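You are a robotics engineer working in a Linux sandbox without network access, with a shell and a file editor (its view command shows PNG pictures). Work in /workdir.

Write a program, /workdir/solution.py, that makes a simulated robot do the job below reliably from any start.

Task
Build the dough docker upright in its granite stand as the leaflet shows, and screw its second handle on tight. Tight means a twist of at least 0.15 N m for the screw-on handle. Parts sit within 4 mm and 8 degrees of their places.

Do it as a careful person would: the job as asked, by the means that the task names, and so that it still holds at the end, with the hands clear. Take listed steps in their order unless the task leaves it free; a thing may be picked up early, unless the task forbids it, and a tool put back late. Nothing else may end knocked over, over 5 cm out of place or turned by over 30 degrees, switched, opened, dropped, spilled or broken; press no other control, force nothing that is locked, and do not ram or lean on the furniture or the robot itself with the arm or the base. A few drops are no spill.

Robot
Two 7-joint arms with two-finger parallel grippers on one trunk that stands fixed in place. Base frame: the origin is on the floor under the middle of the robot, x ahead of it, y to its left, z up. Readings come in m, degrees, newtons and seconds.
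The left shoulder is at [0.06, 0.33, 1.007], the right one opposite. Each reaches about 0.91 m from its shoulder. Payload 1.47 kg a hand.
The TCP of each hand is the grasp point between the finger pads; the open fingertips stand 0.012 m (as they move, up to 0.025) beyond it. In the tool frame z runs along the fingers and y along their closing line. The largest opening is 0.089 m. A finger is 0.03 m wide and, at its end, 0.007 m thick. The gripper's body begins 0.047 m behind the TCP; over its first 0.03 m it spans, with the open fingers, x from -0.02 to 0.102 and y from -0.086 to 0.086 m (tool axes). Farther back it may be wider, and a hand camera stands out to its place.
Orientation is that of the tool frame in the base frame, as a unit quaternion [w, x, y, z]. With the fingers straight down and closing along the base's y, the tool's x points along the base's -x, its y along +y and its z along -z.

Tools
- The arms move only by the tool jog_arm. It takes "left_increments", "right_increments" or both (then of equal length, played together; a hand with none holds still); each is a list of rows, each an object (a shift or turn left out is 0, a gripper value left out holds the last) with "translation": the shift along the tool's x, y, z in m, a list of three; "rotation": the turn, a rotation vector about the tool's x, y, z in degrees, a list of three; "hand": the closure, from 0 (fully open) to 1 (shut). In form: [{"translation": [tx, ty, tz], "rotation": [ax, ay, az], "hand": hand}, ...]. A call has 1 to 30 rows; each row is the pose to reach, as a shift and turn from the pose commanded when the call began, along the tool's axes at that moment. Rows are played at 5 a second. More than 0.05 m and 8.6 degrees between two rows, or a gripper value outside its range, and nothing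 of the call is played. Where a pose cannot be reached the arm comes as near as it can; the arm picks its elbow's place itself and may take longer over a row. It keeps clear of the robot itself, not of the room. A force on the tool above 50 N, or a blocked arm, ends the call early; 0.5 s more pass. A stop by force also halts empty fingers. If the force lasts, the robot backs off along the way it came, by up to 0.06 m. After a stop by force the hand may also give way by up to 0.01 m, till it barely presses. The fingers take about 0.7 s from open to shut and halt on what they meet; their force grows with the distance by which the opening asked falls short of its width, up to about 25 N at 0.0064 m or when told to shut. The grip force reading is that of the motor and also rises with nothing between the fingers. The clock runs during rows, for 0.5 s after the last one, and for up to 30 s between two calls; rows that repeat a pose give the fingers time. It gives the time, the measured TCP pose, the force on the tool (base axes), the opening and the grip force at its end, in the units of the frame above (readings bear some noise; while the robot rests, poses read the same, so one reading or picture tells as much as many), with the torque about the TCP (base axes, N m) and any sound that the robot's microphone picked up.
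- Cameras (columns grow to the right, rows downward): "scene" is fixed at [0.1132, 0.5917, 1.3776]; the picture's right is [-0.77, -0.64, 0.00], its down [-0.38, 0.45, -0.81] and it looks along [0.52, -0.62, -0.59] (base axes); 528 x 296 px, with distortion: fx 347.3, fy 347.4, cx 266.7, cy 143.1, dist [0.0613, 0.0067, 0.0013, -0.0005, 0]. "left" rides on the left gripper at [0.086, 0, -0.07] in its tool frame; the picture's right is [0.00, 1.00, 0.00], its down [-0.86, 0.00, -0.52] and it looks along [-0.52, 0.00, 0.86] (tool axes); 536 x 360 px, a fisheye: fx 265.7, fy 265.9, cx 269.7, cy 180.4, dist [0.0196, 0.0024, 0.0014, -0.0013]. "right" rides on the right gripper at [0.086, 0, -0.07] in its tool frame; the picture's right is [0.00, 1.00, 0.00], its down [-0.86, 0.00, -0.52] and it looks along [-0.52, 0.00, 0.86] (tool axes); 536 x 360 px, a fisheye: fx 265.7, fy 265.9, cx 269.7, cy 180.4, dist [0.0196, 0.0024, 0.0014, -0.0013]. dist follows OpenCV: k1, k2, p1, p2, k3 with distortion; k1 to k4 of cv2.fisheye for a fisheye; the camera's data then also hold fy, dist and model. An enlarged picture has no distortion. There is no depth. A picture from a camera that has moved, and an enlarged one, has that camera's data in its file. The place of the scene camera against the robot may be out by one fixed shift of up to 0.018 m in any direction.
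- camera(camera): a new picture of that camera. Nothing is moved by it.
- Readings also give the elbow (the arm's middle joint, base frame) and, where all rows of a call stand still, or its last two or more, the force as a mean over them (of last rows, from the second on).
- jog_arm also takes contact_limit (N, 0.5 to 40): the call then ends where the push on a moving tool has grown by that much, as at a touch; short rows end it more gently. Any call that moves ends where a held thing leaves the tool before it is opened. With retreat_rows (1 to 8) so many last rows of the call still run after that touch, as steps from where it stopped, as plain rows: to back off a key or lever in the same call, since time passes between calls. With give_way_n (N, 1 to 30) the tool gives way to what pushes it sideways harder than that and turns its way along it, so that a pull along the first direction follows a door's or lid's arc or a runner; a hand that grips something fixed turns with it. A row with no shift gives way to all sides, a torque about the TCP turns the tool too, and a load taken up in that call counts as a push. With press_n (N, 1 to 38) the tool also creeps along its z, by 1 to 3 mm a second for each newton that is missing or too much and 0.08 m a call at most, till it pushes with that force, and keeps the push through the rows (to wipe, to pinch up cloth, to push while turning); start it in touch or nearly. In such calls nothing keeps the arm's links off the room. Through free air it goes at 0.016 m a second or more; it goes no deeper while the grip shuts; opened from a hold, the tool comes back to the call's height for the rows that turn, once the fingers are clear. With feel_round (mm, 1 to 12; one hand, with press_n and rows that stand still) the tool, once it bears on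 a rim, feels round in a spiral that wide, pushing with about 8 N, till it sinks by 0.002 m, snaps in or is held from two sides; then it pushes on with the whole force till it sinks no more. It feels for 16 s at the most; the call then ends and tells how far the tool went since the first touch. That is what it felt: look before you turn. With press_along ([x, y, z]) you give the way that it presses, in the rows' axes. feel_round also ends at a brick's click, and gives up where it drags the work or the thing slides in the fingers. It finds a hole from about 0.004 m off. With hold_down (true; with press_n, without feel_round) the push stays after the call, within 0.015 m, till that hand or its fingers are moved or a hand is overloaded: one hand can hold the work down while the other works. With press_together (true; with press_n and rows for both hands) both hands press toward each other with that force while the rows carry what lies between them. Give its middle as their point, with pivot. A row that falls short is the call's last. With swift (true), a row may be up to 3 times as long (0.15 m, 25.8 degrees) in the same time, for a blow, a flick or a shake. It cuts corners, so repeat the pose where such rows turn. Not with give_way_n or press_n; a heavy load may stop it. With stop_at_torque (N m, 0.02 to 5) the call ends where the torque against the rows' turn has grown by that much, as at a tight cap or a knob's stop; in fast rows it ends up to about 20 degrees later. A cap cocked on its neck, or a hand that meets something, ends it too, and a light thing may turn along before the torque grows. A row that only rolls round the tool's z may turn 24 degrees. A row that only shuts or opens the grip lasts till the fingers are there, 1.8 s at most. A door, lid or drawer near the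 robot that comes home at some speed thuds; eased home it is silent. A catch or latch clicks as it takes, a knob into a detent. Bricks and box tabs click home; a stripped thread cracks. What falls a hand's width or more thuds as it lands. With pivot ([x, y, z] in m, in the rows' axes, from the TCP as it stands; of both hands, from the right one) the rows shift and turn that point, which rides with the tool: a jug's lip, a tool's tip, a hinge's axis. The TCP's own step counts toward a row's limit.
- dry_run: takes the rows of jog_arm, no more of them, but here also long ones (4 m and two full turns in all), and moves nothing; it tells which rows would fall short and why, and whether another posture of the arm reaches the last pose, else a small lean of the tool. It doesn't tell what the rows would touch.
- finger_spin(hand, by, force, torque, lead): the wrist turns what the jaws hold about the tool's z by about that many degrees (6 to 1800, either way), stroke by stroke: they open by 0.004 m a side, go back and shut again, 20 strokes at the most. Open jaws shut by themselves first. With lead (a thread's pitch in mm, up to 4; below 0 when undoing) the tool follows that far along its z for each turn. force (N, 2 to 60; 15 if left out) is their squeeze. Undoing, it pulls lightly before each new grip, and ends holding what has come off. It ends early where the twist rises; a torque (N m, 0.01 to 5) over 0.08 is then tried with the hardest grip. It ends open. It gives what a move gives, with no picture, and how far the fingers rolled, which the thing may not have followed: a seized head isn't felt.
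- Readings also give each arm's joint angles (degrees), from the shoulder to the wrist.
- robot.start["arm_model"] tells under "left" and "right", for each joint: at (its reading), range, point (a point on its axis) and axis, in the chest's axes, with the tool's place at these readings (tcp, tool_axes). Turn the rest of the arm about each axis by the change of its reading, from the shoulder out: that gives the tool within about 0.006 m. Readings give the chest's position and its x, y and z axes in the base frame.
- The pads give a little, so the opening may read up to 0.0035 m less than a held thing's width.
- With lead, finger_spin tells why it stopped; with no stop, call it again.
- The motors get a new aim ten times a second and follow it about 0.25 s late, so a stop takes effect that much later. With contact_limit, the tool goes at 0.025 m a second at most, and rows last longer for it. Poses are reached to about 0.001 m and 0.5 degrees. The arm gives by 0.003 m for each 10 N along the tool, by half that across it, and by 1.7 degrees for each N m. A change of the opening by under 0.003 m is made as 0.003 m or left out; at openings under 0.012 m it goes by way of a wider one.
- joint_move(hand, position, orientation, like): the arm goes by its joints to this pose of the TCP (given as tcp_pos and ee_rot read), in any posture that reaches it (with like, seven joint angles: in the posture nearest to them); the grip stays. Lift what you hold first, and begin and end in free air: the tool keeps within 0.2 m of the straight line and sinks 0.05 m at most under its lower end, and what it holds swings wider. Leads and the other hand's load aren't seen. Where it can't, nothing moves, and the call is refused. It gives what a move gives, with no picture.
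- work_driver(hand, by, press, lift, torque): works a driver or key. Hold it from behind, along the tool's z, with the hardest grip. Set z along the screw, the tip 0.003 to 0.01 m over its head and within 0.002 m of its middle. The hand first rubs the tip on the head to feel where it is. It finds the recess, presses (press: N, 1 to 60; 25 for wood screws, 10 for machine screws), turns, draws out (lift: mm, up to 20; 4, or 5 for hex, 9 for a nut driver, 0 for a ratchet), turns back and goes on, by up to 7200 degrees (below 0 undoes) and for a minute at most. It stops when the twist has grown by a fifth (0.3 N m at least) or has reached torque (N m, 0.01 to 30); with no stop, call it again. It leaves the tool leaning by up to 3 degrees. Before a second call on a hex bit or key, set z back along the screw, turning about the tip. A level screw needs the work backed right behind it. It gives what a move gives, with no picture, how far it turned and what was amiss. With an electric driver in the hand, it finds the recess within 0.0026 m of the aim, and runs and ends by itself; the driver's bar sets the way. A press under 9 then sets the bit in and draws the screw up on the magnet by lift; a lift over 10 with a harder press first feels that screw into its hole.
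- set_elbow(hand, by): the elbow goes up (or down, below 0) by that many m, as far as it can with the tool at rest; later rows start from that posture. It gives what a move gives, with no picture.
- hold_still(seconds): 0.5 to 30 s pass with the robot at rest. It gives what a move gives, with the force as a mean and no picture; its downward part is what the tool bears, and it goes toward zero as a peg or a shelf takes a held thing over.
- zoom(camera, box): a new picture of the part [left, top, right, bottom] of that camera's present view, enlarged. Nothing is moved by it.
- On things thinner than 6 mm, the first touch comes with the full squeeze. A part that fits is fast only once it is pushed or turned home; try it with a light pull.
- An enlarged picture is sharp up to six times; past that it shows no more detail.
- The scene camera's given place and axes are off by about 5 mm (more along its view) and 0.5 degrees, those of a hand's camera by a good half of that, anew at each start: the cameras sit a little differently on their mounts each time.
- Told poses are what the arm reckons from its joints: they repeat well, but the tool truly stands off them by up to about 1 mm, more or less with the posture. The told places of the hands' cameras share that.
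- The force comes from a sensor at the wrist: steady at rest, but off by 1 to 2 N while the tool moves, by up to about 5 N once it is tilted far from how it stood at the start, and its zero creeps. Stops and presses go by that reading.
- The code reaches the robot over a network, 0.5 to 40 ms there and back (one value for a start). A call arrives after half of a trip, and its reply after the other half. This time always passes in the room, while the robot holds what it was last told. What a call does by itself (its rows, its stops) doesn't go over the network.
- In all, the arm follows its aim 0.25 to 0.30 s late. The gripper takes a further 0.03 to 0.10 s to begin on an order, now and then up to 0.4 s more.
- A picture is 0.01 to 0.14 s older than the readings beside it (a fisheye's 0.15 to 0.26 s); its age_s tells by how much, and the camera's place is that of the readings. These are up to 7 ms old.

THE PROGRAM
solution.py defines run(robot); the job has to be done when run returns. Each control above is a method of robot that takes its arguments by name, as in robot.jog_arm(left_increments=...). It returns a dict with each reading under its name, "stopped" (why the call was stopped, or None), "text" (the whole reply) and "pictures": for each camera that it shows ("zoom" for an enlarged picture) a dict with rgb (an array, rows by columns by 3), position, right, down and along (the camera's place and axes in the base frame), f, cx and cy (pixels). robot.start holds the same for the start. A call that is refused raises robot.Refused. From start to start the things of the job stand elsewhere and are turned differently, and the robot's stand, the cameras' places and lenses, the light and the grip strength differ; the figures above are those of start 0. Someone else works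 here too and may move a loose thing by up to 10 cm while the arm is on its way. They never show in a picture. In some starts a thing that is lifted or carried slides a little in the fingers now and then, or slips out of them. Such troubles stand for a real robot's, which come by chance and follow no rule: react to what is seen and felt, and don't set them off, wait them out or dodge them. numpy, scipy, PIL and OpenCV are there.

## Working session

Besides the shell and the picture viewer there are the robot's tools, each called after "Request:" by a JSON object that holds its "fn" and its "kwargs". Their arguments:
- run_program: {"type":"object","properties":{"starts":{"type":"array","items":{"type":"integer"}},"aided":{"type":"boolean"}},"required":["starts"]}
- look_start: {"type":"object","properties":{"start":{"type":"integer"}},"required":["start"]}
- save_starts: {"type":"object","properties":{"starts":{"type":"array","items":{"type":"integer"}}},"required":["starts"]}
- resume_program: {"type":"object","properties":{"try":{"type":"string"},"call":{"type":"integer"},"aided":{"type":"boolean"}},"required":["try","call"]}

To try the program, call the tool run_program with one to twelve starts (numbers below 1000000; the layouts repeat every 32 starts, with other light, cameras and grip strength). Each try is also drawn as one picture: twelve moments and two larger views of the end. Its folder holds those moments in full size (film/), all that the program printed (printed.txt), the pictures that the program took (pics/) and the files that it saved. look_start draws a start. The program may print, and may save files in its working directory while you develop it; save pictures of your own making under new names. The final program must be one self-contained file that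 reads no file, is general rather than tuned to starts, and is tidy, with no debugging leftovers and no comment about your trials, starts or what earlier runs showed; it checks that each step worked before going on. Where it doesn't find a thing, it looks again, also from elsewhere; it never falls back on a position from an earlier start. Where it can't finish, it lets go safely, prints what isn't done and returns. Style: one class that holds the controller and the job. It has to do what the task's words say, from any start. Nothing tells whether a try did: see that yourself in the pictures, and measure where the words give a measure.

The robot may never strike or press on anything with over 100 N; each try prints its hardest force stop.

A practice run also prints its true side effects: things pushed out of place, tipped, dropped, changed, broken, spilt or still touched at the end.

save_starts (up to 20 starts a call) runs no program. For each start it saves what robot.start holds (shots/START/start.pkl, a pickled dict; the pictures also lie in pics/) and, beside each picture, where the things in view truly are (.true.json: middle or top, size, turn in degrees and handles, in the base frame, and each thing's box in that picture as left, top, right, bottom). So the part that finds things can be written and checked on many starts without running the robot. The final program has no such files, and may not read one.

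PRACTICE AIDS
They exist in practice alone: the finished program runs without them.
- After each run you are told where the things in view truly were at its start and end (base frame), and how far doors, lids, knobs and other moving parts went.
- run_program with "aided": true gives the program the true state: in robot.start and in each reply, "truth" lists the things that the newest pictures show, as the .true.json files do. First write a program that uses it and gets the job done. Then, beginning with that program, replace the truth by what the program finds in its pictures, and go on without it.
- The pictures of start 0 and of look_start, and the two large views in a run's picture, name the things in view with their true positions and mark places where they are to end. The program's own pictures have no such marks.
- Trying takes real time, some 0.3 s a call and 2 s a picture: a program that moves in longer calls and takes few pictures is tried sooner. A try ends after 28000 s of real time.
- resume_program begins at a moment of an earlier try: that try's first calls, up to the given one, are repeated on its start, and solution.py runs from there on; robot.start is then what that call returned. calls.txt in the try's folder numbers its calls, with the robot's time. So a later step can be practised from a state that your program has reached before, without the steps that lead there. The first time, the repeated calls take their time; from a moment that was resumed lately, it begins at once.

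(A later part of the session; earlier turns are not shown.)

```bash
cd /workdir; sed -n 300,580p src/f_job.py
```

```text
        part = None
        for part in self.candidates(shape):
            for grips in GRIPS[shape.name]:
                plan = self.plan_pick(part, grips)
                if plan:
                    return part, plan
        if not part:
            self.misses += 1
            raise RuntimeError("it is nowhere to be seen")
        self.drag(part)
        raise RuntimeError("no hand could take it where it lay")

    def drag(self, part):
        """Presses the shut fingertips on a part and draws it to a better place, if there is one."""
        plans = {hand: plan_drag(arm, part, self.things(but=part)) for hand, arm in self.arms.items()}
        hand, plan = min(plans.items(), key=lambda option: option[1].cost)
        if np.isfinite(plan.cost):
            self.use(hand)
            self.fingers(0)
            self.travel(backed(plan.start), plan.joints)
            self.go(shifted(plan.start, 0.01 * UP))
            self.feel(shifted(plan.start, -plan.depth * UP), 3)
            end = shifted(self.aim, plan.end[:3, 3] - plan.start[:3, 3])
            self.jog(end, step=0.003, press_n=7, press_along=(-UP @ self.aim[:3, :3]).tolist())
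            self.jog(lifted(self.aim))

    def fetch(self, shape):
        if self.outdated:
            self.survey()
        part, plan = self.choose(shape)
        self.use(plan.hand)
        self.fingers(FULL_OPENING)
        self.travel(backed(part.pose @ plan.grip), plan.joints)
        earlier = part.pose
        if not self.see(part, guesses(part) if shape in STACK else [earlier], 0.008):
            raise RuntimeError("it has gone from its place")
        grasp = (part.pose if shape in STACK else rolled_like(part.pose, earlier)) @ plan.grip
        self.fingers(plan.held.grips.opening)
        self.go(backed(grasp, APPROACH / 2))
        if self.feel(grasp, 5) > 0.003:
            raise RuntimeError("the fingers met something on the way to it")
        self.grip(plan.held.grips)
        self.held, self.loose = plan.held, [other for other in self.loose if other is not part]
        self.held.pose[:3, 3] += relative(self.tool(), grasp)[:3, 3] * [1, 0, 1]
        self.go(lifted(self.aim))

    # ---- delivering it
    def carrying(self):
        return Record(shape=self.held.shape, pose=self.tool() @ self.held.pose)

    def sight(self, *marks):
        """Measures how the part sits in the fingers and, by the first mark that shows, where the docker stands."""
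        views = self.look(self.carrying(), *marks[:1])
        part = in_fingers(views, self.carrying(), self.tool())
        self.held.pose = rolled_like(relative(self.tool(), part.pose), self.held.pose)
        for mark in marks:
            seen = level_fit(views, mark, 0.01)
            if min(seen.support, part.support) > CLEARLY_SEEN:
                yaw = heading((seen if mark is self.stand else self.stand).pose[:3, 0])
                self.stand.pose = frame((*seen.pose[:2, 3], TABLE_TOP), (0, 0, yaw))
                return
        if marks:
            self.outdated = self.held.tries > 1
            raise RuntimeError("it can't be lined up with its place")

    def hover(self, place, height):
        """Brings the held part over a place, and returns the tool's pose with the part down there."""
        down = place @ np.linalg.inv(self.held.pose)
        self.go(shifted(down, UP * height))
        return down

    def release(self):
        opening, self.held = self.held.grips.opening, None
        self.fingers(opening)
        self.go(backed(self.aim))

    def deliver(self):
        """Brings the held part to the docker, or else puts it down to be taken anew."""
        shape, plan = self.held.shape, self.plan_delivery()
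        nudge = NUDGES[self.held.tries % len(NUDGES)]
        self.held.tries += 1
        self.offered = None
        self.travel(plan.lookout, plan.joints)
        if not plan.final:
            self.sight()
            self.feel(shifted(self.hover(plan.place, plan.descent), -0.003 * UP), 2.5)
            self.loose.insert(0, self.carrying())
            self.release()
            return
        place = relative(self.stand.pose, plan.place)
        topmost = [self.stand, *on_stand(self.stand, self.built)][::-1][:2]
        self.sight(*sorted(topmost, key=lambda mark: mark.shape is not WHEEL))
        ahead = level_ahead(self.aim)
        place = shifted(self.stand.pose @ place, nudge[0] * ahead + nudge[1] * np.cross(UP, ahead))
        if shape is HANDLE:
            self.screw_on(self.hover(place, plan.descent))
        else:
            self.offered = Record(shape=shape, pose=rise(self.seat_height()))
            self.slide_on(self.hover(place, plan.descent))

    def slide_on(self, down):
        """Lowers the axle into its socket or a ring onto the axle, and lets go once it is well in.

        The square socket takes the axle only when their sides agree, so after a miss that is turned either way."""
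        mouth, spare, force = (AXLE_TIP, 0, 4) if self.built else (STAND_HEIGHT, 0.004, 9)
        self.feel(shifted(down, -spare * UP), force)
        if self.carrying().pose[2, 3] > TABLE_TOP + mouth - 0.008:
            if not self.built:
                self.held.pose = self.held.pose @ spin(6 * self.held.tries * (-1) ** self.held.tries)
            raise RuntimeError("it didn't go in")
        self.release()

    def confirm(self):
        """Checks that the part last offered to the docker sits in its place, looking from elsewhere if need be."""
        part = Record(shape=self.offered.shape, pose=self.stand.pose @ self.offered.pose)
        for again in range(4):
            if again and not self.go_near(part, again - 1):
                break
            if level_fit(self.look(part), part, 0.004).support > SURELY_SEEN:
                self.built.append(self.offered)
                self.offered = None
                return
        self.offered = None
        raise RuntimeError("it isn't in its place")

    # ---- the screw-on handle
    def screwed(self, pose, degrees):
        """A pose turned clockwise about the docker's axis, and sunk as the thread would sink it."""
        axis = self.stand.pose[:3, 3]
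        return frame(axis - UP * THREAD_PITCH * degrees / 360, (0, 0, -degrees)) @ shifted(pose, -axis)

    def stroke(self, home, end, **options):
        """Turns the hand about the docker's axis to so many degrees past a pose; tells whether it got there."""
        start = self.turned(home, self.aim)
        turns = np.linspace(start, end, int(abs(end - start) / 7.5) + 2)[1:]
        return not self.jog(*[self.screwed(home, turn) for turn in turns], turn=8.5, **options)

    @staticmethod
    def turned(home, pose):
        return -turn_of(pose @ np.linalg.inv(home))[2]

    def twist(self):
        """The torque on the hand about the docker's axis."""
        lever = self.reading("tcp_pos") - self.stand.pose[:3, 3]
        return self.reading("torque")[2] + np.cross(lever, self.reading("wrist_force"))[2]

    def start_thread(self, down):
        """Sets the handle on the stud and turns it under pressure; a light pull tells whether the thread took.

        The force reading depends on the arm's posture, so the free handle is weighed in that of the pull."""
        above = self.aim
        self.stroke(above, STROKE)
        weight = self.rest()
        self.stroke(above, 0)
        if self.feel(shifted(down, -0.009 * UP), 3) < 0.003:
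            raise RuntimeError("it missed the stud")
        home = self.aim
        self.stroke(home, STROKE, press_n=5, press_along=(-UP @ home[:3, :3]).tolist())
        # A press leaves the commanded pose some way under the tool, so the rise is measured.
        for _ in range(6):
            self.jog(shifted(self.aim, 0.003 * UP))
            self.aim = self.tool()
            if self.aim[2, 3] > home[2, 3] + 0.002:
                break
        if self.rest() > weight - 2:
            raise RuntimeError("the thread didn't take")
        self.jog(self.screwed(home, STROKE))
        return home

    def turn_down(self, home, twist):
        """One stroke: fast while the handle runs free, in small steps once it bears. Returns the last twist.

        It is tight at a hard stop, or when it has borne a firm twist for as far as the stack can give."""
        idle, steps = self.twist(), 4 * (twist > SNUG)
        self.fingers(0)
        if self.reading("grip_width") < 0.02:
            raise RuntimeError("it has come off the axle")
        for _ in range(STROKE):
            if steps or twist > SNUG:
                self.stroke(home, self.turned(home, self.aim) + 2)
                steps = max(steps - 1, 0)
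            else:
                self.borne, steps = 0, 0 if self.stroke(home, STROKE, stop_at_torque=SNUG + 0.02) else 6
            twist = self.twist() - idle
            self.borne += 2 * (twist > FIRM)
            self.tight = twist > TIGHT or self.borne > BEARING_TURN
            if self.tight or self.turned(home, self.aim) > STROKE - 1:
                break
        return twist

    def screw_on(self, down):
        """Starts the handle and screws it down stroke by stroke. It is let go only once the thread holds it."""
        home = self.start_thread(down)
        grip, self.held, twist = self.held.pose, None, 0
        for strokes in range(1, 2 * FULL_TURNS * 360 // STROKE):
            self.fingers(0.05)
            home = shifted(home, -UP * THREAD_PITCH * STROKE / 360)
            self.stroke(home, self.turned(home, self.aim) - STROKE)
            twist = self.turn_down(home, twist)
            if self.tight:
                break
        roll = heading(relative(self.stand.pose, self.tool() @ grip)[:3, 0])
        self.offered = Record(shape=HANDLE, pose=rise(self.seat_height()) @ spin(roll))
        self.tight = self.tight and strokes * STROKE > (FULL_TURNS - 2) * 360
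        self.fingers(0.05)
        self.go(backed(self.aim))

    # ---- the whole
    def recover(self):
        """Gets the hand clear after a setback."""
        self.outdated = self.outdated or not self.held
        headroom = np.clip(PARKED[2] - self.aim[2, 3], 0, LIFT)
        self.jog(shifted(self.aim, headroom * UP) if self.held else backed(self.aim))

    def persist(self, task, step):
        """Repeats a step till it tells that the task is done, and gets clear after each setback."""
        self.setbacks, self.misses, stuck = 0, 0, False
        for _ in range(PATIENCE):
            try:
                if stuck:
                    stuck = False
                    self.recover()
                if step():
                    return
            except RuntimeError as setback:
                print(f"{task}: {setback}")
                self.setbacks, stuck = self.setbacks + 1, True
            if self.misses == SEARCHES:
                break
        raise RuntimeError(f"gave up on the {task}")

    def get_ready(self):
        for hand in SIDES:
            self.hand = hand
            self.aim = self.tool()
            self.go(shifted(self.aim, UP * max(1.1 - self.aim[2, 3], 0)))
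            self.park()
            self.go(shifted(self.aim, [0.03 * (self.setbacks % 4), 0, 0]))
            self.calibrate()
        return True

    def advance(self):
        """Takes the next step with the part that is due, and tells whether that is now on the docker."""
        count = len(self.built)
        if self.held:
            self.deliver()
        elif self.offered:
            self.confirm()
        else:
            self.fetch(ORDER[count])
        return len(self.built) > count

    def withdraw(self):
        """Puts down what is still held, and parks the hand."""
        self.outdated = True
        if self.held and self.setbacks < 3:
            self.deliver()
        elif self.held:
            self.feel(shifted(self.aim, UP * (TABLE_TOP - self.aim[2, 3])), 3)
            self.release()
        self.park()
        return True

    def build(self):
        try:
            self.persist("cameras", self.get_ready)
            for shape in ORDER:
                self.persist(shape.name, self.advance)
        except RuntimeError as failure:
            missing = ", ".join(shape.name for shape in ORDER[len(self.built):])
            print(f"Not done ({failure}). Still to go on: {missing}.")
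        if not self.tight:
            print("Not done: the screw-on handle isn't screwed down tight.")
        with suppress(RuntimeError):
            self.persist("withdrawal", self.withdraw)


def run(robot):
    DockerBuilder(robot).build()
```

```bash
cd /workdir; cat src/c_vision.py
```

```text
# ------------------------------------------------------------------------------------------------ seeing
FAINTLY_SEEN = 0.3
CLEARLY_SEEN = 0.42
SURELY_SEEN = 0.47


def view_of(picture, pose):
    """A picture with its camera at a pose."""
    view = Record(rgb=picture["rgb"].astype(np.float32), pose=pose, maps={},
                  clear=np.zeros(picture["rgb"].shape[:2], np.float32),
                  focal=np.float32([picture["f"], picture.get("fy", picture["f"])]),
                  centre=np.float32([picture["cx"], picture["cy"]]) - 0.5,
                  dist=picture["dist"] if picture.get("model") == "fisheye" else None)
    view.clear[4:-4, 4:-4] = 1
    return view


def masked(view, balls):
    """A view without what some balls cover."""
    view = Record(**{**vars(view), "clear": view.clear.copy(), "maps": {}})
    for ball in balls:
        if angle(ball[:3] - view.pose[:3, 3], view.pose[:3, 2]) < 60:
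            outline = project(view, ball[:3] + circle(ball[3] + 2 * MM, 0)[:, :3] @ view.pose[:3, :3].T)
            cv2.fillConvexPoly(view.clear, outline.astype(np.int32), 0)
    return view


def project(view, points, shifts=None):
    """The pixels of points in the base frame; with shifts, those of the points at each of the shifts."""
    x, y, z = np.moveaxis((points - view.pose[:3, 3]) @ view.pose[:3, :3], -1, 0)
    if shifts is not None:
        x, y, z = np.float32([x, y, z])[:, None] + np.float32(shifts @ view.pose[:3, :3]).T[..., None]
    if view.dist is None:
        stretch = 1 / np.maximum(z, 1e-3)
    else:
        off_axis = np.sqrt(x * x + y * y) + 1e-9
        a, (k1, k2, k3, k4) = np.arctan2(off_axis, z), view.dist
        aa = a * a
        stretch = a * (1 + aa * (k1 + aa * (k2 + aa * (k3 + aa * k4)))) / off_axis
    return np.stack([x * stretch * view.focal[0] + view.centre[0], y * stretch * view.focal[1] + view.centre[1]], -1)


def sample(image, pixels):
    """An image's values at any array of pixels; zero outside it."""
    flat = pixels.reshape(-1, 2).astype(np.float32)
    padded = np.concatenate([flat, np.zeros((512 - len(flat) % 512, 2), np.float32)]).reshape(-1, 512, 2)
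    values = cv2.remap(image, padded, None, cv2.INTER_LINEAR)
    return values.reshape(-1, *image.shape[2:])[:len(flat)].reshape(pixels.shape[:-1] + image.shape[2:])


def contrast(view, pixels, normals, blur=1):
    """How much more the colour changes across the given directions than along them, and what is in sight."""
    if blur not in view.maps:
        smooth = cv2.GaussianBlur(view.rgb, (0, 0), blur)
        gx, gy = (cv2.Sobel(smooth, cv2.CV_32F, d, 1 - d) * (blur / 8) for d in (1, 0))
        view.maps[blur] = np.dstack([(gx * gx - gy * gy).sum(2), 2 * (gx * gy).sum(2), 1 + 0 * gx[..., 0]])
        view.maps[blur] *= view.clear[..., None]
    slope = sample(view.maps[blur], pixels)
    nx, ny = normals[..., 0], normals[..., 1]
    return np.sqrt(np.maximum(slope[..., 0] * (nx * nx - ny * ny) + slope[..., 1] * 2 * nx * ny, 0)), slope[..., 2]


def redness(view, points, shifts):
    """How far the colour at the points leans from grey or pale wood to brown or red, and what is in sight."""
    if "redness" not in view.maps:
        tint = np.log(cv2.GaussianBlur(view.rgb, (0, 0), 1) + 8) @ np.float32([1, -1.5, 0.5])
        view.maps["redness"] = np.dstack([tint * view.clear, view.clear])
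    return sample(view.maps["redness"], project(view, points, shifts))


def visible_edges(shape, eye, most):
    """At most so many points on the edges of a shape that an eye (in the shape's frame) sees, evenly spread."""
    core, along, out, radius = np.split(shape.curves, [3, 6, 9], axis=1)
    across = unit(np.cross(along, eye - core))
    facing = np.sum(across * out, axis=1, keepdims=True)
    grazed = np.c_[core + radius * np.sign(facing) * across, along][np.abs(facing[:, 0]) > 0.707]
    rows = np.vstack([shape.edges, grazed])
    run = np.cumsum(length(np.cross(rows[:, 3:], unit(eye - rows[:, :3]))))
    rows = rows[np.searchsorted(run, np.linspace(0.5, run[-1] - 0.5, min(most, int(run[-1]))))]
    if shape.outlined:
        steps = np.array([1.5, 3, 6, 10, 15, 21, 28, 38, 50, 65, 85])[:, None, None] * MM
        rows = rows[distance_outside(shape.solids, rows[:, :3] + unit(eye - rows[:, :3]) * steps).min(0) > -0.35 * MM]
    return rows


def drawn_edges(view, shape, pose, most=400):
    """A shape's visible edges in a view: own-frame points, pixels, normals, and pixels a metre."""
    rows = visible_edges(shape, (view.pose[:3, 3] - pose[:3, 3]) @ pose[:3, :3], most)
    points = apply(pose, np.array([rows[:, :3], rows[:, :3] + rows[:, 3:] * 1e-4]))
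    pixels, further = project(view, points)
    scale = view.focal[0] / length(points[0] - view.pose[:3, 3]).mean()
    return rows[:, :3], pixels, unit(further - pixels)[:, ::-1] * [-1, 1], scale


def telling(views, shape, pose):
    """Those of the views in which a shape could be told at a pose."""
    return [view for view in views if angle(view.pose[:3, 3] - pose[:3, 3], pose[:3, 2]) < shape.blindness]


def nearest_edges(view, pixels, normals, reach):
    """For each pixel: how far along its normal the likeliest edge lies, and how distinct that is."""
    steps = np.arange(-np.ceil(reach), np.ceil(reach) + 1)
    found = contrast(view, pixels[:, None] + normals[:, None] * steps[:, None], normals[:, None])[0]
    before, here, after = found[:, :-2], found[:, 1:-1], found[:, 2:]
    worth = here / (here + 6) * ((here >= before) & (here > after)) * np.exp(-(steps[1:-1] / reach) ** 2)
    best = (np.arange(len(pixels)), worth.argmax(1))
    fraction = 0.5 * (after - before)[best] / np.maximum((2 * here - before - after)[best], 1e-6)
    return steps[1:-1][best[1]] + np.clip(fraction, -0.5, 0.5), (here / (here + 3) * (worth > 0))[best]


def nudged(pose, middle, change):
    """The pose shifted and turned about the shape's middle, in base axes."""
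    about = apply(pose, middle)
    return frame(about + change[:3], change[3:]) @ shifted(pose, -about)


def fit(views, shape, start, slack, reach):
    """Lay a shape's edges on those in the views; slack is the spread allowed to its three shifts and three turns.

    Returns the thing with its pose, and the share of its edges that were found as its support."""
    change, slack, support = np.zeros(6), np.array(slack, float), 0.0
    probes = np.diag([1e-4] * 3 + [0.1] * 3)
    for shrink in (1, 0.8, 0.6, 0.45, 0.3, 0.2, 0.1, 0):
        pose = nudged(start, shape.middle, change)
        varied = np.array([nudged(start, shape.middle, change + p) for p in probes])
        rows, marks = [], []
        for view in telling(views, shape, pose):
            points, pixels, normals, scale = drawn_edges(view, shape, pose)
            seen = sample(view.clear, pixels) > 0.5
            if seen.sum() < min(35, len(seen) / 4):
                continue
            points, pixels, normals = points[seen], pixels[seen], normals[seen]
            width, noise = max(2.5, 0.7 * MM * scale, reach * shrink * scale), max(0.7, 0.2 * MM * scale)
            offset, distinct = nearest_edges(view, pixels, normals, width)
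            moves = ((project(view, apply(varied, points)) - pixels) * normals).sum(-1).T / probes.diagonal()
            rows.append(np.c_[moves / noise, offset / noise, distinct, 0 * offset + 0.4 * width / noise])
            marks.append(distinct * np.exp(-0.5 * (offset / (1.5 * noise)) ** 2))
        if not rows:
            return Record(shape=shape, pose=start, support=0.0)
        rows, step = np.vstack(rows), np.zeros(6)
        moves, (offset, distinct, spread) = rows[:, :6], rows[:, 6:].T
        for _ in range(3):
            weight = 0.3 * distinct ** 2 / (1 + ((offset - moves @ step) / spread) ** 2) ** 2
            step = np.linalg.solve(moves.T * weight @ moves + np.diag(slack ** -2),
                                   moves.T * weight @ offset - change / slack ** 2)
        change, support = change + step, float(np.concatenate(marks).mean())
    return Record(shape=shape, pose=nudged(start, shape.middle, change), support=support)


def match(views, shape, pose, shifts, step):
    """How well a shape's edges match the views at each of the shifts, which lie a step apart."""
    marks, counts = np.zeros(len(shifts)), np.full(len(shifts), 15.0)
    for view in telling(views, shape, pose):
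        points, _, normals, scale = drawn_edges(view, shape, pose, 71)
        pixels = project(view, apply(pose, points), shifts)
        found, seen = contrast(view, pixels, np.float32(normals), int(np.clip(round(0.5 * step * scale), 1, 8)))
        marks += (found / (found + 8)).sum(1)
        counts += seen.sum(1)
    return marks / counts


def best_fit(views, shape, poses, shifts, step, slack, tries=3):
    """The best fit that starts from the first or a well matching one of the poses, at one of the shifts."""
    marks = np.array([match(views, shape, pose, shifts, step) for pose in poses])
    starts = [shifted(poses[i], shifts[marks[i].argmax()]) for i in {0, *np.argsort(-marks.max(1))[:tries]}]
    return max((fit(views, shape, start, slack, 1.5 * step) for start in starts), key=lambda thing: thing.support)


def around(reach, step):
    """Level shifts up to the reach."""
    return grid(*[np.linspace(-reach, reach, 2 * round(reach / step) + 1)] * 2, [0])


def middle_of(thing):
    return apply(thing.pose, thing.shape.middle)


def bulk(parts):
    """A ball round the thickest piece of each part."""
    return [np.r_[middle_of(part), part.shape.solids[0][2]] for part in parts]


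def has_tint(views, shape, pose, shifts):
    """Whether some view shows a colour round a shape's middle that could be its own, at each of the shifts."""
    points = apply(pose, shape.middle + circle(0.009, 0, 6)[:, :3])
    tint, seen = np.moveaxis([redness(view, points, shifts) for view in views], -1, 0)
    return np.sum((tint > shape.tint[0]) & (tint < shape.tint[1]) & (seen > 0.5), axis=2).max(0) >= 4


def best_views(views, place, count=3):
    """The views that show a place largest and unhidden."""
    def worth(view):
        way = place - view.pose[:3, 3]
        seen = sample(view.clear, project(view, place + around(0.02, 0.02))).mean()
        return seen * (unit(way) @ view.pose[:3, 2]) / length(way)
    return sorted(views, key=worth)[-count:]


def likely_places(views, shape, rests, places, count):
    """Those of the places where a shape matches best in one of its rests, well apart from each other."""
    tiles = np.floor(places[:, :2] / (30 * shape.step)) @ [1000, 1]
    marks = np.zeros(len(places))
    for tile in np.unique(tiles):
        inside = np.flatnonzero(tiles == tile)
        centre = places[inside].mean(0)
        near = best_views(views, centre)
        for pose in shifted(np.array(rests), centre):
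            some = inside[has_tint(near, shape, pose, places[inside] - centre)]
            if len(some):
                marks[some] = np.maximum(marks[some], match(near, shape, pose, places[some] - centre, shape.step))
    found = []
    while len(found) < count and marks.any():
        found.append(places[marks.argmax()])
        marks[length(places - found[-1]) < 7 * shape.step] = 0
    return found


def distinct(things, count):
    """The surest few of some finds of one shape, without those that lie on a surer one."""
    kept = []
    for thing in sorted(things, key=lambda thing: -thing.support):
        apart = 1.6 * max(thing.shape.solids[0][2], thing.shape.middle[2])
        if thing.support > FAINTLY_SEEN and all(length(middle_of(thing) - middle_of(other)) > apart for other in kept):
            kept.append(thing)
    return kept[:count]


def find(views, shape, low, high, count, others=(), fallen=False):
    """Up to count things of a shape between two corners of the table, the surest first, apart from the others.

    A fallen one may lie in any of its rests, and on top of things."""
    places = grid(np.arange(low[0], high[0], shape.step), np.arange(low[1], high[1], shape.step), [0])
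    places[:, 2] = np.minimum(floor_under(others, places), 1 if fallen else BOARD_TOP)
    places = places[clearance(others, np.c_[places + UP * 0.006, np.zeros(len(places))][:, None]) > 0]
    rests, plain = (shape.rests, None) if fallen else (shape.rests[:shape.usual], shape.plain)
    return distinct([best_fit(best_views(views, place), shape, [shifted(rest, place) for rest in rests],
                              around(2 * shape.step, shape.step), shape.step, shape.slack)
                     for place in likely_places(views, shape, rests[:plain], places, count + 7)], count)


def guesses(part):
    """The poses that a roughly placed part may truly have, but for a level shift."""
    shape = part.shape
    return [part.pose @ frame(shape.middle, (x, y, 0)) @ spin(roll) @ frame(-shape.middle)
            for x, y, roll in sorted(grid(shape.leans, shape.leans, shape.rolls), key=length)]


def settled(views, thing, things):
    """A part fitted anew as resting on what is under it: a rod upright, or else with one side down."""
    shape, pose, sway = thing.shape, thing.pose, 3
    if shape in STACK:
        rests = [fit(views, shape, ring_rest(thing, things, outward), (0.003, 0.003, 2e-5, 0.3, 0.3, 3), 0.003)
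                 for outward in (-0.002, 0.002)]
        rest = max(rests, key=lambda rest: rest.support)
        if rest.support > 0.75 * thing.support:
            return rest
    elif angle(pose[:3, 2], UP) < 15:
        pose, sway = frame(middle_of(thing), (0, 0, heading(pose[:3, 0]))) @ frame(-shape.middle), 0.01
    else:
        pose = pose @ spin((heading(UP @ pose[:3, :3]) + 45) % 90 - 45)
    balls = carried(pose, shape.balls)
    gap = np.min(balls[:, 2] - balls[:, 3] - floor_under(things, balls[:, :3], 0.004))
    if abs(gap) > 0.009:
        return thing
    sight = middle_of(thing) - views[-1].pose[:3, 3]
    return best_fit(views, shape, [shifted(pose, -gap * sight / sight[2])], around(0.006, MM), MM,
                    (0.003, 0.003, 1e-5, sway, sway, 3))


def level_fit(views, thing, reach):
    """The stand, or a part on it, fitted anew at its height and within a reach of its place."""
    poses = [thing.pose @ spin(roll) for roll in thing.shape.rolls]
    return best_fit(views, thing.shape, poses, around(reach, MM), MM, LEVEL)


def in_fingers(views, part, tool):
    """A held part fitted anew. That it has slid between the pads, or even swung, takes a clearly better fit."""
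    rolls = (0, -7, 7, 15) if part.shape is WHEEL else (0,)
    shifts = grid(np.arange(-6, 7) * MM, [0], np.arange(-6, 7) * MM) @ tool[:3, :3].T
    best = fit(views, part.shape, part.pose, (0.002, 0.002, 0.001, 2, 2, 4), 0.002)
    for swings, margin in (((0,), 0.13), ((-8, 8, -16, 16), 0.25)):
        poses = [tool @ pitch(swing) @ relative(tool, part.pose) @ spin(roll) for swing, roll in grid(swings, rolls)]
        other = best_fit(views, part.shape, poses, shifts, MM, (0.002, 0.002, 0.002, 4, 4, 4))
        best = other if other.support > max(best.support + margin, SURELY_SEEN) else best
    return best


def scene_in(views, built, wanted):
    """The furnishings, the stand and the wanted parts."""
    def one(shape, low, high):
        found = find(views, shape, low, high, 1)
        if not found:
            raise RuntimeError(f"the {shape.name} isn't to be seen")
        return found[0]

    stand = one(STAND, (0.4, -0.35), (0.9, 0.35))
    y = stand.pose[1, 3]
    boards = [one(BOARD, (0.4, y + low), (0.85, y + high)) for low, high in ((-0.5, -0.12), (0.12, 0.5))]
    near, right = boards[0].pose[:2, 3] - (0.16, 0.13)
    wall = best_fit(views, WALL, [frame((near + 0.2, right - 0.5, TABLE_TOP))],
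                    grid([0], np.arange(-0.26, -0.07, 0.003), [0]), 0.003, (*LEVEL[:5], 0.1))
    low, high = (near - 0.03, wall.pose[1, 3] + 0.505), (near + 0.55, boards[1].pose[1, 3] + 0.3)
    fixtures = [wall, one(LEAFLET, (near + 0.3, y - 0.3), (near + 0.65, y + 0.3)),
                *find(views, HOLDER, (near, right), (near + 0.32, right + 0.26), 1, boards)]
    docker = on_stand(stand, built)
    views = [masked(view, bulk(docker)) for view in views]
    fixed, parts = [*boards, *fixtures, stand, *docker], []
    for shape in (SPACER, AXLE, HANDLE, WHEEL, COLLAR):
        count = sum(other is shape for other in wanted)
        parts += find(views, shape, low, high, count, fixed + parts) if count else []
    return [Record(shape=TABLE, pose=rise(TABLE_TOP)), *boards, *fixtures], stand, parts
```

```bash
cd /workdir; cat src/a_geometry.py src/b_shapes.py src/z_dev.py
```

```text
"""Builds the dough docker in its granite stand and screws the second handle on.

The hand cameras find each part by laying a model's edges on the pictures. Every move of a part is planned
as a whole, from grasp to release, against the arm's reach and the things around it, and is checked afterwards.
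Lengths are in metres, angles in degrees, and poses are 4 x 4 matrices in the base frame."""
from contextlib import suppress
from itertools import islice
from types import SimpleNamespace as Record

import cv2
import numpy as np
from scipy.sparse.csgraph import dijkstra
from scipy.spatial.transform import Rotation

MM = 0.001
UP = np.array([0.0, 0.0, 1.0])


# ------------------------------------------------------------------------------------------------ geometry
def length(vectors):
    return np.sqrt(np.sum(np.square(vectors), axis=-1))


def unit(vectors):
    return vectors / (length(vectors)[..., None] + 1e-12)


def angle(a, b):
    return np.degrees(np.arccos(np.clip(np.sum(unit(a) * unit(b), axis=-1), -1, 1)))


def heading(direction):
    return np.degrees(np.arctan2(direction[1], direction[0]))


def grid(*axes):
    return np.stack(np.meshgrid(*axes, indexing="ij"), -1).reshape(-1, len(axes)).astype(float)


def frame(place=(0, 0, 0), turn=(0, 0, 0)):
    """A pose from a place and a rotation vector."""
    pose = np.eye(4)
    pose[:3, :3] = cv2.Rodrigues(np.radians(np.asarray(turn, float)))[0]
    pose[:3, 3] = place
    return pose


def turn_of(pose):
    return Rotation.from_matrix(pose[..., :3, :3]).as_rotvec(degrees=True)


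def spin(degrees):
    return frame(turn=(0, 0, degrees))


def pitch(degrees):
    return frame(turn=(0, degrees, 0))


def rise(height):
    return frame((0, 0, height))


def shifted(pose, by):
    """A pose, or each of a stack of poses, shifted along the base's axes."""
    pose = pose.copy()
    pose[..., :3, 3] += by
    return pose


def relative(pose, other):
    """The other pose as seen from the first."""
    return np.linalg.inv(pose) @ other


def rolled_like(pose, other):
    """A pose turned about its own z axis to agree with another."""
    return pose @ spin(turn_of(relative(pose, other))[2])


def line(start, end, step, turn_step):
    """Poses from just after the start to the end, at most a step and a turn apart."""
    change = relative(start, end)
    shift, turn = change[:3, 3], turn_of(change)
    count = int(max(length(shift) / step, length(turn) / turn_step)) + 1
    return [start @ frame(shift * share, turn * share) for share in np.arange(1, count + 1) / count]


def apply(pose, points):
    """Points carried by a pose, or by each of a stack of poses."""
    place = pose[..., None, :3, 3] if pose.ndim > 2 else pose[:3, 3]
    return points @ np.swapaxes(pose[..., :3, :3], -1, -2) + place


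def downward(place, yaw, tilt):
    """A tool pose with the camera's side toward the yaw and the fingers tilted that way from straight down."""
    return frame(place, (0, 0, yaw)) @ frame(turn=(180, 0, 0)) @ pitch(tilt)


def polyline(corners, step):
    """Points along a line through the corners, and its direction at each: rows of six."""
    rows = []
    for a, b in zip(np.array(corners[:-1], float), np.array(corners[1:], float)):
        count = max(1, round(length(b - a) / step))
        rows += [np.r_[a + (b - a) * (i + 0.5) / count, unit(b - a)] for i in range(count)]
    return np.array(rows)


def circle(radius, z, count=24):
    a = np.arange(count) * 2 * np.pi / count
    return np.stack([radius * np.cos(a), radius * np.sin(a), 0 * a + z, -np.sin(a), np.cos(a), 0 * a], 1)


def rectangle(half_x, half_y, z, count=32):
    corners = [(x * half_x, y * half_y, z) for x, y in ((1, 1), (-1, 1), (-1, -1), (1, -1), (1, 1))]
    return polyline(corners, 4 * (half_x + half_y) / count)


def moved(pose, rows):
    """Rows of point and direction, carried by a pose."""
    return np.c_[apply(pose, rows[:, :3]), rows[:, 3:] @ pose[:3, :3].T]


def distance_outside(solids, points):
    """The signed distance of points from a stack of prisms: discs, and blocks with sharp or rounded edges."""
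    nearest = np.inf
    for bottom, top, half_x, half_y, corner in solids:
        rounding = corner * (corner < half_x)
        x, y = np.abs(points[..., 0]) - half_x + corner, np.abs(points[..., 1]) - half_y + corner
        side = np.hypot(np.maximum(x, 0), np.maximum(y, 0)) + np.minimum(np.maximum(x, y), 0) - corner + rounding
        end = np.maximum(bottom - points[..., 2], points[..., 2] - top) + rounding
        outside = np.hypot(np.maximum(side, 0), np.maximum(end, 0))
        nearest = np.minimum(nearest, outside + np.minimum(np.maximum(side, end), 0) - rounding)
    return nearest


def carried(poses, balls):
    """Balls (rows of middle and radius) carried by each of a stack of poses."""
    middles = apply(poses, balls[:, :3])
    return np.concatenate([middles, np.broadcast_to(balls[:, 3:], middles.shape[:-1] + (1,))], -1)


def clearance(things, balls):
    """For each set of balls: the least gap to any of the things, less the berth that is kept from it."""
    least = np.full(balls.shape[:-2], np.inf)
    for thing in things:
        gaps = distance_outside(thing.shape.solids, apply(np.linalg.inv(thing.pose), balls[..., :3])) - balls[..., 3]
        least = np.minimum(least, gaps.min(-1) - thing.shape.berth)
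    return least


# ------------------------------------------------------------------------------------------------ the things
TABLE_TOP = 0.74
BOARD_TOP = 0.748
RING_HEIGHT = 0.009
STAND_HEIGHT = 0.042
SOCKET_FLOOR = 0.008
FLANGE_TOP = 0.0745
AXLE_LENGTH = 0.2105
AXLE_TIP = SOCKET_FLOOR + AXLE_LENGTH
THREAD_PITCH = 0.00125
FULL_TURNS = 6
TUMBLING = (0.005, 0.005, 0.003, 10, 10, 10)
SLIDING = (0.01, 0.01, 0.001, 0.3, 0.3, 5)
LEVEL = (0.005, 0.005, 0.0001, 0.03, 0.03, 8)


def disc(bottom, top, radius):
    return bottom, top, radius, radius, radius


def block(bottom, top, half_x, half_y, corner=0.0):
    return bottom, top, half_x, half_y, corner


def curved_edges(bottom, top, half_x, half_y, corner):
    """A prism's upright edges and, on a block with rounded corners, its level ones too.

    Rows: a point on the edge's core, its direction, the way out of the prism, and the radius."""
    core_x, core_y, rounded = half_x - corner, half_y - corner, 0 < corner < half_x
    low, high = bottom + corner * rounded, top - corner * rounded
    rows = []
    for x, y in grid((-1, 1), (-1, 1)):
        step = max(0.003, (high - low) / 60)
        lines = [([(x * core_x, y * core_y, low), (x * core_x, y * core_y, high)], (x, y, 0))]
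        if rounded:
            z = high if y > 0 else low
            lines += [([(x * core_x, -core_y, z), (x * core_x, core_y, z)], (x, 0, y)),
                      ([(-core_x, x * core_y, z), (core_x, x * core_y, z)], (0, x, y))]
        rows += [np.r_[row, unit(np.array(out)), corner] for ends, out in lines for row in polyline(ends, step)]
    return np.array(rows)


def shape_of(name, solids, marks=(), rests=(), **traits):
    """A rigid thing: prisms stacked along its z axis, and the edges by which a camera finds it.

    Rests are the ways it may lie with its middle over the origin: the plain ones do to spot it at the search step,
    and those beyond the usual ones come only of a fall. Leans and rolls are the turns that are tried on a close look,
    which is best taken at the angle of aspect to its axis; beyond the angle of blindness it can't be told. Slack is
    how far a fit may stray from its start, tint is the range of its redness, berth is the gap that the robot keeps
    from it, and parts may lie on its top."""
    shape = Record(name=name, solids=solids, middle=np.array([0, 0, (solids[0][0] + solids[0][1]) / 2]), plain=None,
                   usual=None, step=0.004, leans=(0, -18, 18), rolls=(0,), aspect=0, blindness=180, slack=TUMBLING,
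                   tint=(-9, 9), berth=0.001, top=None, outlined=True)
    vars(shape).update(traits)
    rims, curves, balls = [], [np.zeros((0, 10))], []
    for solid in solids:
        bottom, top, half_x, half_y, corner = solid
        count, inset = int(np.clip(half_x / 0.0004, 12, 48)), 0.15 * MM
        ends = [circle(half_x - inset, z, count) if corner == half_x else
                rectangle(half_x - inset, half_y - inset, z, count) for z in (bottom + inset, top - inset)]
        rims += [] if 0 < corner < half_x else ends
        curves.append(curved_edges(*solid))
        radius = min(half_x, (top - bottom) / 2)
        heights = np.linspace(bottom + radius, top - radius, 1 + int((top - bottom) / 0.012))
        balls += [(0, 0, z, radius) for z in heights]
        balls += list(np.vstack(ends)[::3, :4] * [1, 1, 1, 0])
    shape.edges = np.vstack([*marks, *(rims if shape.outlined else [])])
    shape.curves = np.vstack(curves if shape.outlined else curves[:1])
    shape.balls = np.array(balls)
    shape.rests = [rest @ frame(-shape.middle) for rest in rests]
    return shape


def postures(height, leans, headings, spins=(0,)):
    """Poses over the origin whose z axis leans by each of the leans toward each of the headings."""
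    return [frame((0, 0, height), (0, 0, heading)) @ pitch(lean) @ spin(turn)
            for lean in leans for heading in headings for turn in spins]


def ring_shape(name, radius, marks, spins=(0,), **traits):
    rests = postures(0.0045, [0], [0], spins) + postures(0.005, [22], range(0, 360, 45), spins)
    steep = [rest for lean in (45, 80) for rest in
             postures(radius * np.sin(np.radians(lean)) + 0.002, [lean], range(0, 360, 30), spins)]
    return shape_of(name, [disc(0, RING_HEIGHT, radius)], marks, rests + steep, plain=len(spins), usual=len(rests),
                    blindness=68, **traits)


def spiked_outline():
    tooth = polyline([(0.0209, -0.0024, 0.0085), (0.0279, -0.0011, 0.008), (0.0279, 0.0011, 0.008),
                      (0.0209, 0.0024, 0.0085)], 0.003)
    web = circle(0.0209, 0.0087, 36)[1:3]
    return np.vstack([moved(spin(a), np.vstack([tooth, web])) for a in range(0, 360, 30)])


def rod_shape(name, solids, usual, fallen, **traits):
    usual = postures(0.014, [90], range(0, 360, 10)) + usual
    return shape_of(name, solids, rests=usual + fallen, usual=len(usual), plain=len(usual), rolls=(0, -30, 30),
                    aspect=90, tint=(0.09, 0.4), **traits)


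WHEEL = ring_shape("spiked wheel", 0.028, [spiked_outline(), circle(0.0055, 0.0087)], (0, -10, 10), outlined=False,
                   rolls=range(-15, 15, 3), tint=(-9, 0.12))
SPACER = ring_shape("red spacer", 0.015, [circle(0.0058, 0.0087)], tint=(0.2, 9), step=0.003)
COLLAR = ring_shape("steel collar", 0.01585, [circle(0.0060, 0.0088)], tint=(-9, 0.12), step=0.003)
HANDLE = rod_shape("screw-on handle", [block(0.012, 0.070, 0.013, 0.013, 0.003), disc(0, 0.012, 0.014)],
                   postures(0.041, [0], range(0, 90, 15)) + postures(0.029, [180], range(0, 90, 15)),
                   postures(0.036, [25, 50, 130, 155], range(0, 360, 20)), leans=range(-12, 13, 6), berth=0.002)
AXLE = rod_shape("axle", [block(0, 0.068, 0.013, 0.013, 0.003), disc(0.068, FLANGE_TOP, 0.016),
                          disc(FLANGE_TOP, 0.201, 0.005), disc(0.201, AXLE_LENGTH, 0.0036)],
                 postures(0.034, [0], range(0, 90, 15)) + postures(0.032, [30, 45, 60], range(-135, -40, 10)),
                 postures(0.025, [60, 75, 105], range(0, 360, 10)), leans=range(-12, 13, 3), berth=0.003)
STAND = shape_of("granite stand", [block(0, STAND_HEIGHT, 0.06, 0.06)], [rectangle(0.0154, 0.0154, STAND_HEIGHT)],
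                 postures(0.021, [0], range(0, 90, 6)), step=0.008, slack=LEVEL, berth=0.003,
                 top=TABLE_TOP + STAND_HEIGHT)
HOLDER = shape_of("wooden holder", [block(0, 0.028, 0.027, 0.027)], [rectangle(0.0145, 0.0145, 0.028)],
                  postures(0.014, [0], range(0, 90, 15)), slack=SLIDING, berth=0.003, top=BOARD_TOP + 0.028)
BOARD = shape_of("board", [block(-0.008, 0, 0.16, 0.13)], [rectangle(0.16, 0.13, 0, 80)],
                 postures(0.004, [0], [0]), step=0.008, slack=SLIDING, top=BOARD_TOP, outlined=False)
LEAFLET = shape_of("leaflet", [block(0, 0.3, 0.002, 0.21)],
                   [moved(frame((-0.002, -0.125, 0.046)) @ pitch(90), rectangle(0.034, 0.034, 0, 48)),
                    moved(frame((-0.002, 0, 0.149)) @ pitch(90), rectangle(0.149, 0.21, 0, 48))],
                   postures(0.134, [30], range(-15, 16, 3)), step=0.008, slack=SLIDING, berth=0.004,
                   outlined=False)
WALL = shape_of("wall", [block(0, 2, 2, 0.5)], [polyline([(-0.2, 0.5, 0), (0.2, 0.5, 0)], 0.005)], berth=0.012,
                outlined=False)
TABLE = shape_of("table", [block(-0.1, 0, 2, 2)])
PILLAR = shape_of("part of the waiting arm", [disc(0, 0.6, 0.09)], berth=0.015)
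FINGERS = shape_of("open fingers", [disc(-0.001, 0.001, 0.001)], outlined=False, slack=[0.003] * 3 + [0.3] * 3, marks=[
    polyline(np.array(line) * [MM, side * MM, MM], 0.7 * MM) for side in (-1, 1) for line in (
        [(-14.7, 44.4, -24), (-14.7, 44.4, 6)], [(-10, 44.4, 10.65), (11, 44.4, 10.65)],
        [(16.7, 50.8, -1.6), (16.7, 50.8, 8.4)], [(15.1, 47.4, 10.4), (15.1, 50.4, 10.4)],
        [(15.5, 52.7, -19.6), (15.5, 52.7, -7.6)])])

STACK = [WHEEL, SPACER] * 6 + [WHEEL, COLLAR]


def on_stand(stand, built):
    """The built parts, whose poses are given in the stand's frame, as things in the room."""
    return [Record(shape=part.shape, pose=stand.pose @ part.pose) for part in built]


def beyond(things, points):
    """How far points lie outside the nearest of some blocks, seen from above; negative over one."""
    return np.min([distance_outside([block(-1, 1, *thing.shape.solids[0][2:4])],
                                    apply(np.linalg.inv(thing.pose), points)) for thing in things], axis=0)


def floor_under(things, points, inset=0.0):
    """The height of the table, or of what stands on it, under each of the points."""
    tops = [np.where(beyond([thing], points) < -inset, thing.shape.top, 0) for thing in things if thing.shape.top]
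    return np.max([np.full(len(points), TABLE_TOP), *tops], axis=0)


def beyond_boards(things, points):
    return beyond([thing for thing in things if thing.shape is BOARD], points)


def ring_rest(ring, things, outward):
    """The pose in which a ring would rest a little further outward: level, or tipped over a board's edge."""
    middle, radius = apply(ring.pose, ring.shape.middle), ring.shape.solids[0][2]
    gaps = beyond_boards(things, middle + MM * np.vstack([np.zeros(3), np.eye(3)]))
    gap, out = gaps[0] + outward, unit(gaps[1:] - gaps[0])
    floor = floor_under(things, (middle + outward * out)[None])[0]
    lean = np.arctan((BOARD_TOP - TABLE_TOP) / (gap + 0.83 * radius)) if gap < radius and floor == TABLE_TOP else 0
    height = floor + radius * np.sin(lean) + RING_HEIGHT / 2 * np.cos(lean)
    tipped = frame((*middle[:2], height), np.degrees(lean) * np.cross(UP, out))
    return tipped @ spin(heading(ring.pose[:3, 0])) @ frame(-ring.shape.middle)




# ================================================================ development hooks
import pickle, time, os, builtins, traceback
_log = open("log.txt", "w")
def log(*a): builtins.print(*a, file=_log, flush=True)
def print(*a):
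    log("PRINT", *a)
    if "Not done" in a[0]: builtins.print(_N[0], *a)
np.set_printoptions(suppress=True, linewidth=250, precision=4)
_B = DockerBuilder; _ME = []; _N = [0]; _LOOKS = []
_call = _B.call
def _logged_call(self, control, **k):
    _ME[:] = [self]; _N[0] += 1
    try: r = _call(self, control, **k)
    except RuntimeError as e: log(_N[0], control, "REFUSED", e); raise
    h = self.hand; s = self.state
    open("clock.txt", "a").write(f"{_N[0]} {time.time():.1f} {s['time']}\n")
    opts = {a: (np.round(b, 2).tolist() if not isinstance(b, str) else b) for a, b in k.items() if "incre" not in a and a not in ("position", "orientation", "hand", "seconds", "camera")}
    rows = k.get(h + "_increments")
    if rows: opts["n"] = len(rows); opts.update({"hand": round(rows[0]["hand"], 2)} if "hand" in rows[0] else {})
    if control in ("zoom", "camera"): log(_N[0], control, h, opts)
    else: log(_N[0], control, h[0], opts, "t", s["time"], s[h + "_tcp_pos"], "q", np.round(s[h + "_joint angles"]).astype(int).tolist(), "w", s[h + "_grip_width"], "F", s.get(h + "_mean force") if control == "hold_still" else s[h + "_wrist_force"], "Tz", s[h + "_torque"][2], ("STOP " + r["stopped"]) if r["stopped"] else "", *[l for l in r["text"].split("\n") if "sound" in l or "heard" in l or "felt" in l or "short" in l])
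    return r
_B.call = _logged_call
_view_of = view_of; _masked = masked
def view_of(picture, pose):
    v = _view_of(picture, pose); v.number = _N[0]; v.hiding = ()
    return v
def masked(view, balls):
    v = _masked(view, balls); v.hiding = balls
    return v
def _truth(name, c):
    tr = _ME[0].state.get("truth") or []
    tr = [t for t in (tr["things"] if isinstance(tr, dict) else tr) if name.split()[-1] in t["name"]]
    if not tr: return ""
    t = min(tr, key=lambda t: length(c - t["centre"]))
    return f"ERR {np.round((c - t['centre']) * 1000, 1)} T{t['tilt']} Y{t['yaw']}"
def _tell(tag, t):
    so = np.array(t.shape.solids); c = apply(t.pose, np.array([0, 0, (so[:, 0].min() + so[:, 1].max()) / 2]))
    log("   ", tag, t.shape.name, c, "sup %.2f tilt %.1f hd %.1f" % (t.support, angle(t.pose[:3, 2], UP), heading(t.pose[:3, 0])), _truth(t.shape.name, c))
_DEPTH = [0]
def _wrap_fit(name):
    inner = globals()[name]
    def outer(views, *a, **k):
        _DEPTH[0] += 1; t0 = time.process_time()
        try: r = inner(views, *a, **k)
        finally: _DEPTH[0] -= 1
        if not _DEPTH[0]:
            found = [*r[0][1:], r[1], *r[2]] if name == "scene_in" else r if name == "find" else [r]
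            for t in found: _tell(name, t)
            if time.process_time() - t0 > 3: log("    cpu", name, round(time.process_time() - t0, 1))
            _LOOKS.append(dict(kind=name, views=[dict(number=v.number, hiding=v.hiding, pose=v.pose) for v in views], tool=_ME[0].tool(), found=[(t.shape.name, t.pose, t.support) for t in found], args=[(x.shape.name, x.pose) if isinstance(x, Record) and hasattr(x, "pose") else x.name if isinstance(x, Record) else None if name == "scene_in" else x for x in a[:2]], truth=_ME[0].state.get("truth")))
            pickle.dump(_LOOKS, open("looks.pkl", "wb"))
        return r
    globals()[name] = outer
for _name in ("best_fit", "settled", "in_fingers", "level_fit", "scene_in", "find"): _wrap_fit(_name)
def _wrap_method(name, show):
    inner = getattr(_B, name)
    def outer(self, *a, **k):
        t0 = time.process_time(); r = inner(self, *a, **k)
        log("  >", name, show(self, r, *a), "cpu %.1f" % (time.process_time() - t0)); return r
    setattr(_B, name, outer)
_wrap_method("plan_pick", lambda s, r, p, g: r and f"{p.shape.name} w {g.width} {r.hand} cost {r.cost:.2f} tilt {angle(r.grip[:3, 2], -UP):.0f} at {r.grip[:3, 3]}")
_wrap_method("plan_delivery", lambda s, r: f"final {r.final} cost {r.cost:.2f} place {r.place[:3, 3]} q {r.joints.round()}")
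_wrap_method("calibrate", lambda s, r: f"{relative(CAMERA, s.mounts[s.hand])[:3, 3] * 1000} {turn_of(relative(CAMERA, s.mounts[s.hand]))}")
_wrap_method("persist", lambda s, r, *a: f"======== built {len(s.built)} setbacks {s.setbacks} {a[0]}")
_wrap_method("turn_down", lambda s, r, *a: f"twist {r:.2f} borne {s.borne} tight {s.tight}")
_run = run
def run(robot):
    try: _run(robot)
    except Exception: builtins.print(traceback.format_exc()[-1500:]); log(traceback.format_exc())
```

```bash
cd /workdir; grep -h "REFUSED" runs/02[0-3]*/log.txt | sed 's/^[0-9]* //' | sort | uniq -c | sort -rn | head; grep -n -B1 "REFUSED" runs/023_start70/log.txt | cut -c1-260 | head -70
```

```text
     33 joint_move REFUSED joint_move was refused: it found no way there; nothing moved
79-  > plan_delivery final True cost 0.29 place [0.5867 0.0488 0.748 ] q [ 34.  28.  -0. 159.  -2. -82.  -0.] cpu 0.1
80:45 joint_move REFUSED joint_move was refused: it found no way there; nothing moved
--
83-  > plan_delivery final True cost 0.29 place [0.5867 0.0488 0.748 ] q [ 34.  28.  -0. 159.  -2. -82.  -0.] cpu 0.1
84:47 joint_move REFUSED joint_move was refused: it found no way there; nothing moved
--
87-  > plan_delivery final True cost 0.29 place [0.5867 0.0488 0.748 ] q [ 34.  28.  -0. 159.  -2. -82.  -0.] cpu 0.2
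88:49 joint_move REFUSED joint_move was refused: it found no way there; nothing moved
--
91-  > plan_delivery final True cost 0.29 place [0.5867 0.0488 0.748 ] q [ 34.  28.  -0. 159.  -2. -82.  -0.] cpu 0.2
92:51 joint_move REFUSED joint_move was refused: it found no way there; nothing moved
--
95-  > plan_delivery final True cost 0.29 place [0.5867 0.0488 0.748 ] q [ 34.  28.  -0. 159.  -2. -82.  -0.] cpu 0.1
96:53 joint_move REFUSED joint_move was refused: it found no way there; nothing moved
--
99-  > plan_delivery final True cost 0.29 place [0.5867 0.0488 0.748 ] q [ 34.  28.  -0. 159.  -2. -82.  -0.] cpu 0.2
100:55 joint_move REFUSED joint_move was refused: it found no way there; nothing moved
--
103-  > plan_delivery final True cost 0.29 place [0.5867 0.0488 0.748 ] q [ 34.  28.  -0. 159.  -2. -82.  -0.] cpu 0.1
104:57 joint_move REFUSED joint_move was refused: it found no way there; nothing moved
--
189-101 joint_move l {'like': [45.03, -6.27, 0.0, 139.51, -0.01, 31.75, 0.0]} t 212.0 [0.3852, 0.0048, 0.907] q [46, -6, -1, 140, 0, 32, 0] w 0.01 F [-0.4, 0.0, -1.5] Tz 0.02 
190:102 joint_move REFUSED joint_move was refused: it found no way there; nothing moved
--
193-  > plan_delivery final False cost 1.07 place [ 0.4185 -0.1166  0.74  ] q [ 42.  20.   0. 147. -21. -52.   5.] cpu 0.5
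194:104 joint_move REFUSED joint_move was refused: it found no way there; nothing moved
--
197-  > plan_delivery final False cost 1.07 place [ 0.4185 -0.1166  0.74  ] q [ 42.  20.   0. 147. -21. -52.   5.] cpu 0.6
198:106 joint_move REFUSED joint_move was refused: it found no way there; nothing moved
--
201-  > plan_delivery final False cost 1.07 place [ 0.4185 -0.1166  0.74  ] q [ 42.  20.   0. 147. -21. -52.   5.] cpu 0.7
202:108 joint_move REFUSED joint_move was refused: it found no way there; nothing moved
--
274-  > plan_delivery final True cost 0.28 place [0.5869 0.0492 0.748 ] q [ 34.  27.  -0. 159.  -2. -82.  -0.] cpu 0.2
275:148 joint_move REFUSED joint_move was refused: it found no way there; nothing moved
--
301-164 joint_move r {'like': [24.97, -15.66, -0.0, 118.02, 0.0, 62.64, -0.01]} t 352.6 [0.4766, -0.136, 1.0872] q [24, -16, 1, 118, 0, 62, 0] w 0.01 F [0.1, 0.0, -1.3] Tz 0.01 
302:165 joint_move REFUSED joint_move was refused: it found no way there; nothing moved
--
305-  > plan_delivery final True cost 0.27 place [0.5873 0.0473 0.748 ] q [ 23.  28.  -0. 158. -20. -81.  -2.] cpu 0.1
306:167 joint_move REFUSED joint_move was refused: it found no way there; nothing moved
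--
309-  > plan_delivery final True cost 0.27 place [0.5873 0.0473 0.748 ] q [ 23.  28.  -0. 158. -20. -81.  -2.] cpu 0.1
310:169 joint_move REFUSED joint_move was refused: it found no way there; nothing moved
--
313-  > plan_delivery final True cost 0.27 place [0.5873 0.0473 0.748 ] q [ 23.  28.  -0. 158. -20. -81.  -2.] cpu 0.1
314:171 joint_move REFUSED joint_move was refused: it found no way there; nothing moved
--
317-  > plan_delivery final False cost 1.07 place [0.4189 0.0836 0.74  ] q [ 62.  30.  -0. 147.  26. -73.  -2.] cpu 0.6
318:173 joint_move REFUSED joint_move was refused: it found no way there; nothing moved
--
321-  > plan_delivery final False cost 1.07 place [0.4189 0.0836 0.74  ] q [ 62.  30.  -0. 147.  26. -73.  -2.] cpu 0.5
322:175 joint_move REFUSED joint_move was refused: it found no way there; nothing moved
--
325-  > plan_delivery final False cost 1.07 place [0.4189 0.0836 0.74  ] q [ 62.  30.  -0. 147.  26. -73.  -2.] cpu 0.5
326:177 joint_move REFUSED joint_move was refused: it found no way there; nothing moved
--
329-  > plan_delivery final False cost 1.07 place [0.4189 0.0836 0.74  ] q [ 62.  30.  -0. 147.  26. -73.  -2.] cpu 0.5
330:179 joint_move REFUSED joint_move was refused: it found no way there; nothing moved
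--
333-  > plan_delivery final False cost 1.07 place [0.4189 0.0836 0.74  ] q [ 62.  30.  -0. 147.  26. -73.  -2.] cpu 0.5
334:181 joint_move REFUSED joint_move was refused: it found no way there; nothing moved
--
338-  > plan_delivery final False cost 1.07 place [0.4189 0.0836 0.74  ] q [ 62.  30.  -0. 147.  26. -73.  -2.] cpu 0.4
339:182 joint_move REFUSED joint_move was refused: it found no way there; nothing moved
--
342-  > plan_delivery final False cost 1.07 place [0.4189 0.0836 0.74  ] q [ 62.  30.  -0. 147.  26. -73.  -2.] cpu 0.4
343:184 joint_move REFUSED joint_move was refused: it found no way there; nothing moved
--
346-  > plan_delivery final False cost 1.07 place [0.4189 0.0836 0.74  ] q [ 62.  30.  -0. 147.  26. -73.  -2.] cpu 0.4
```

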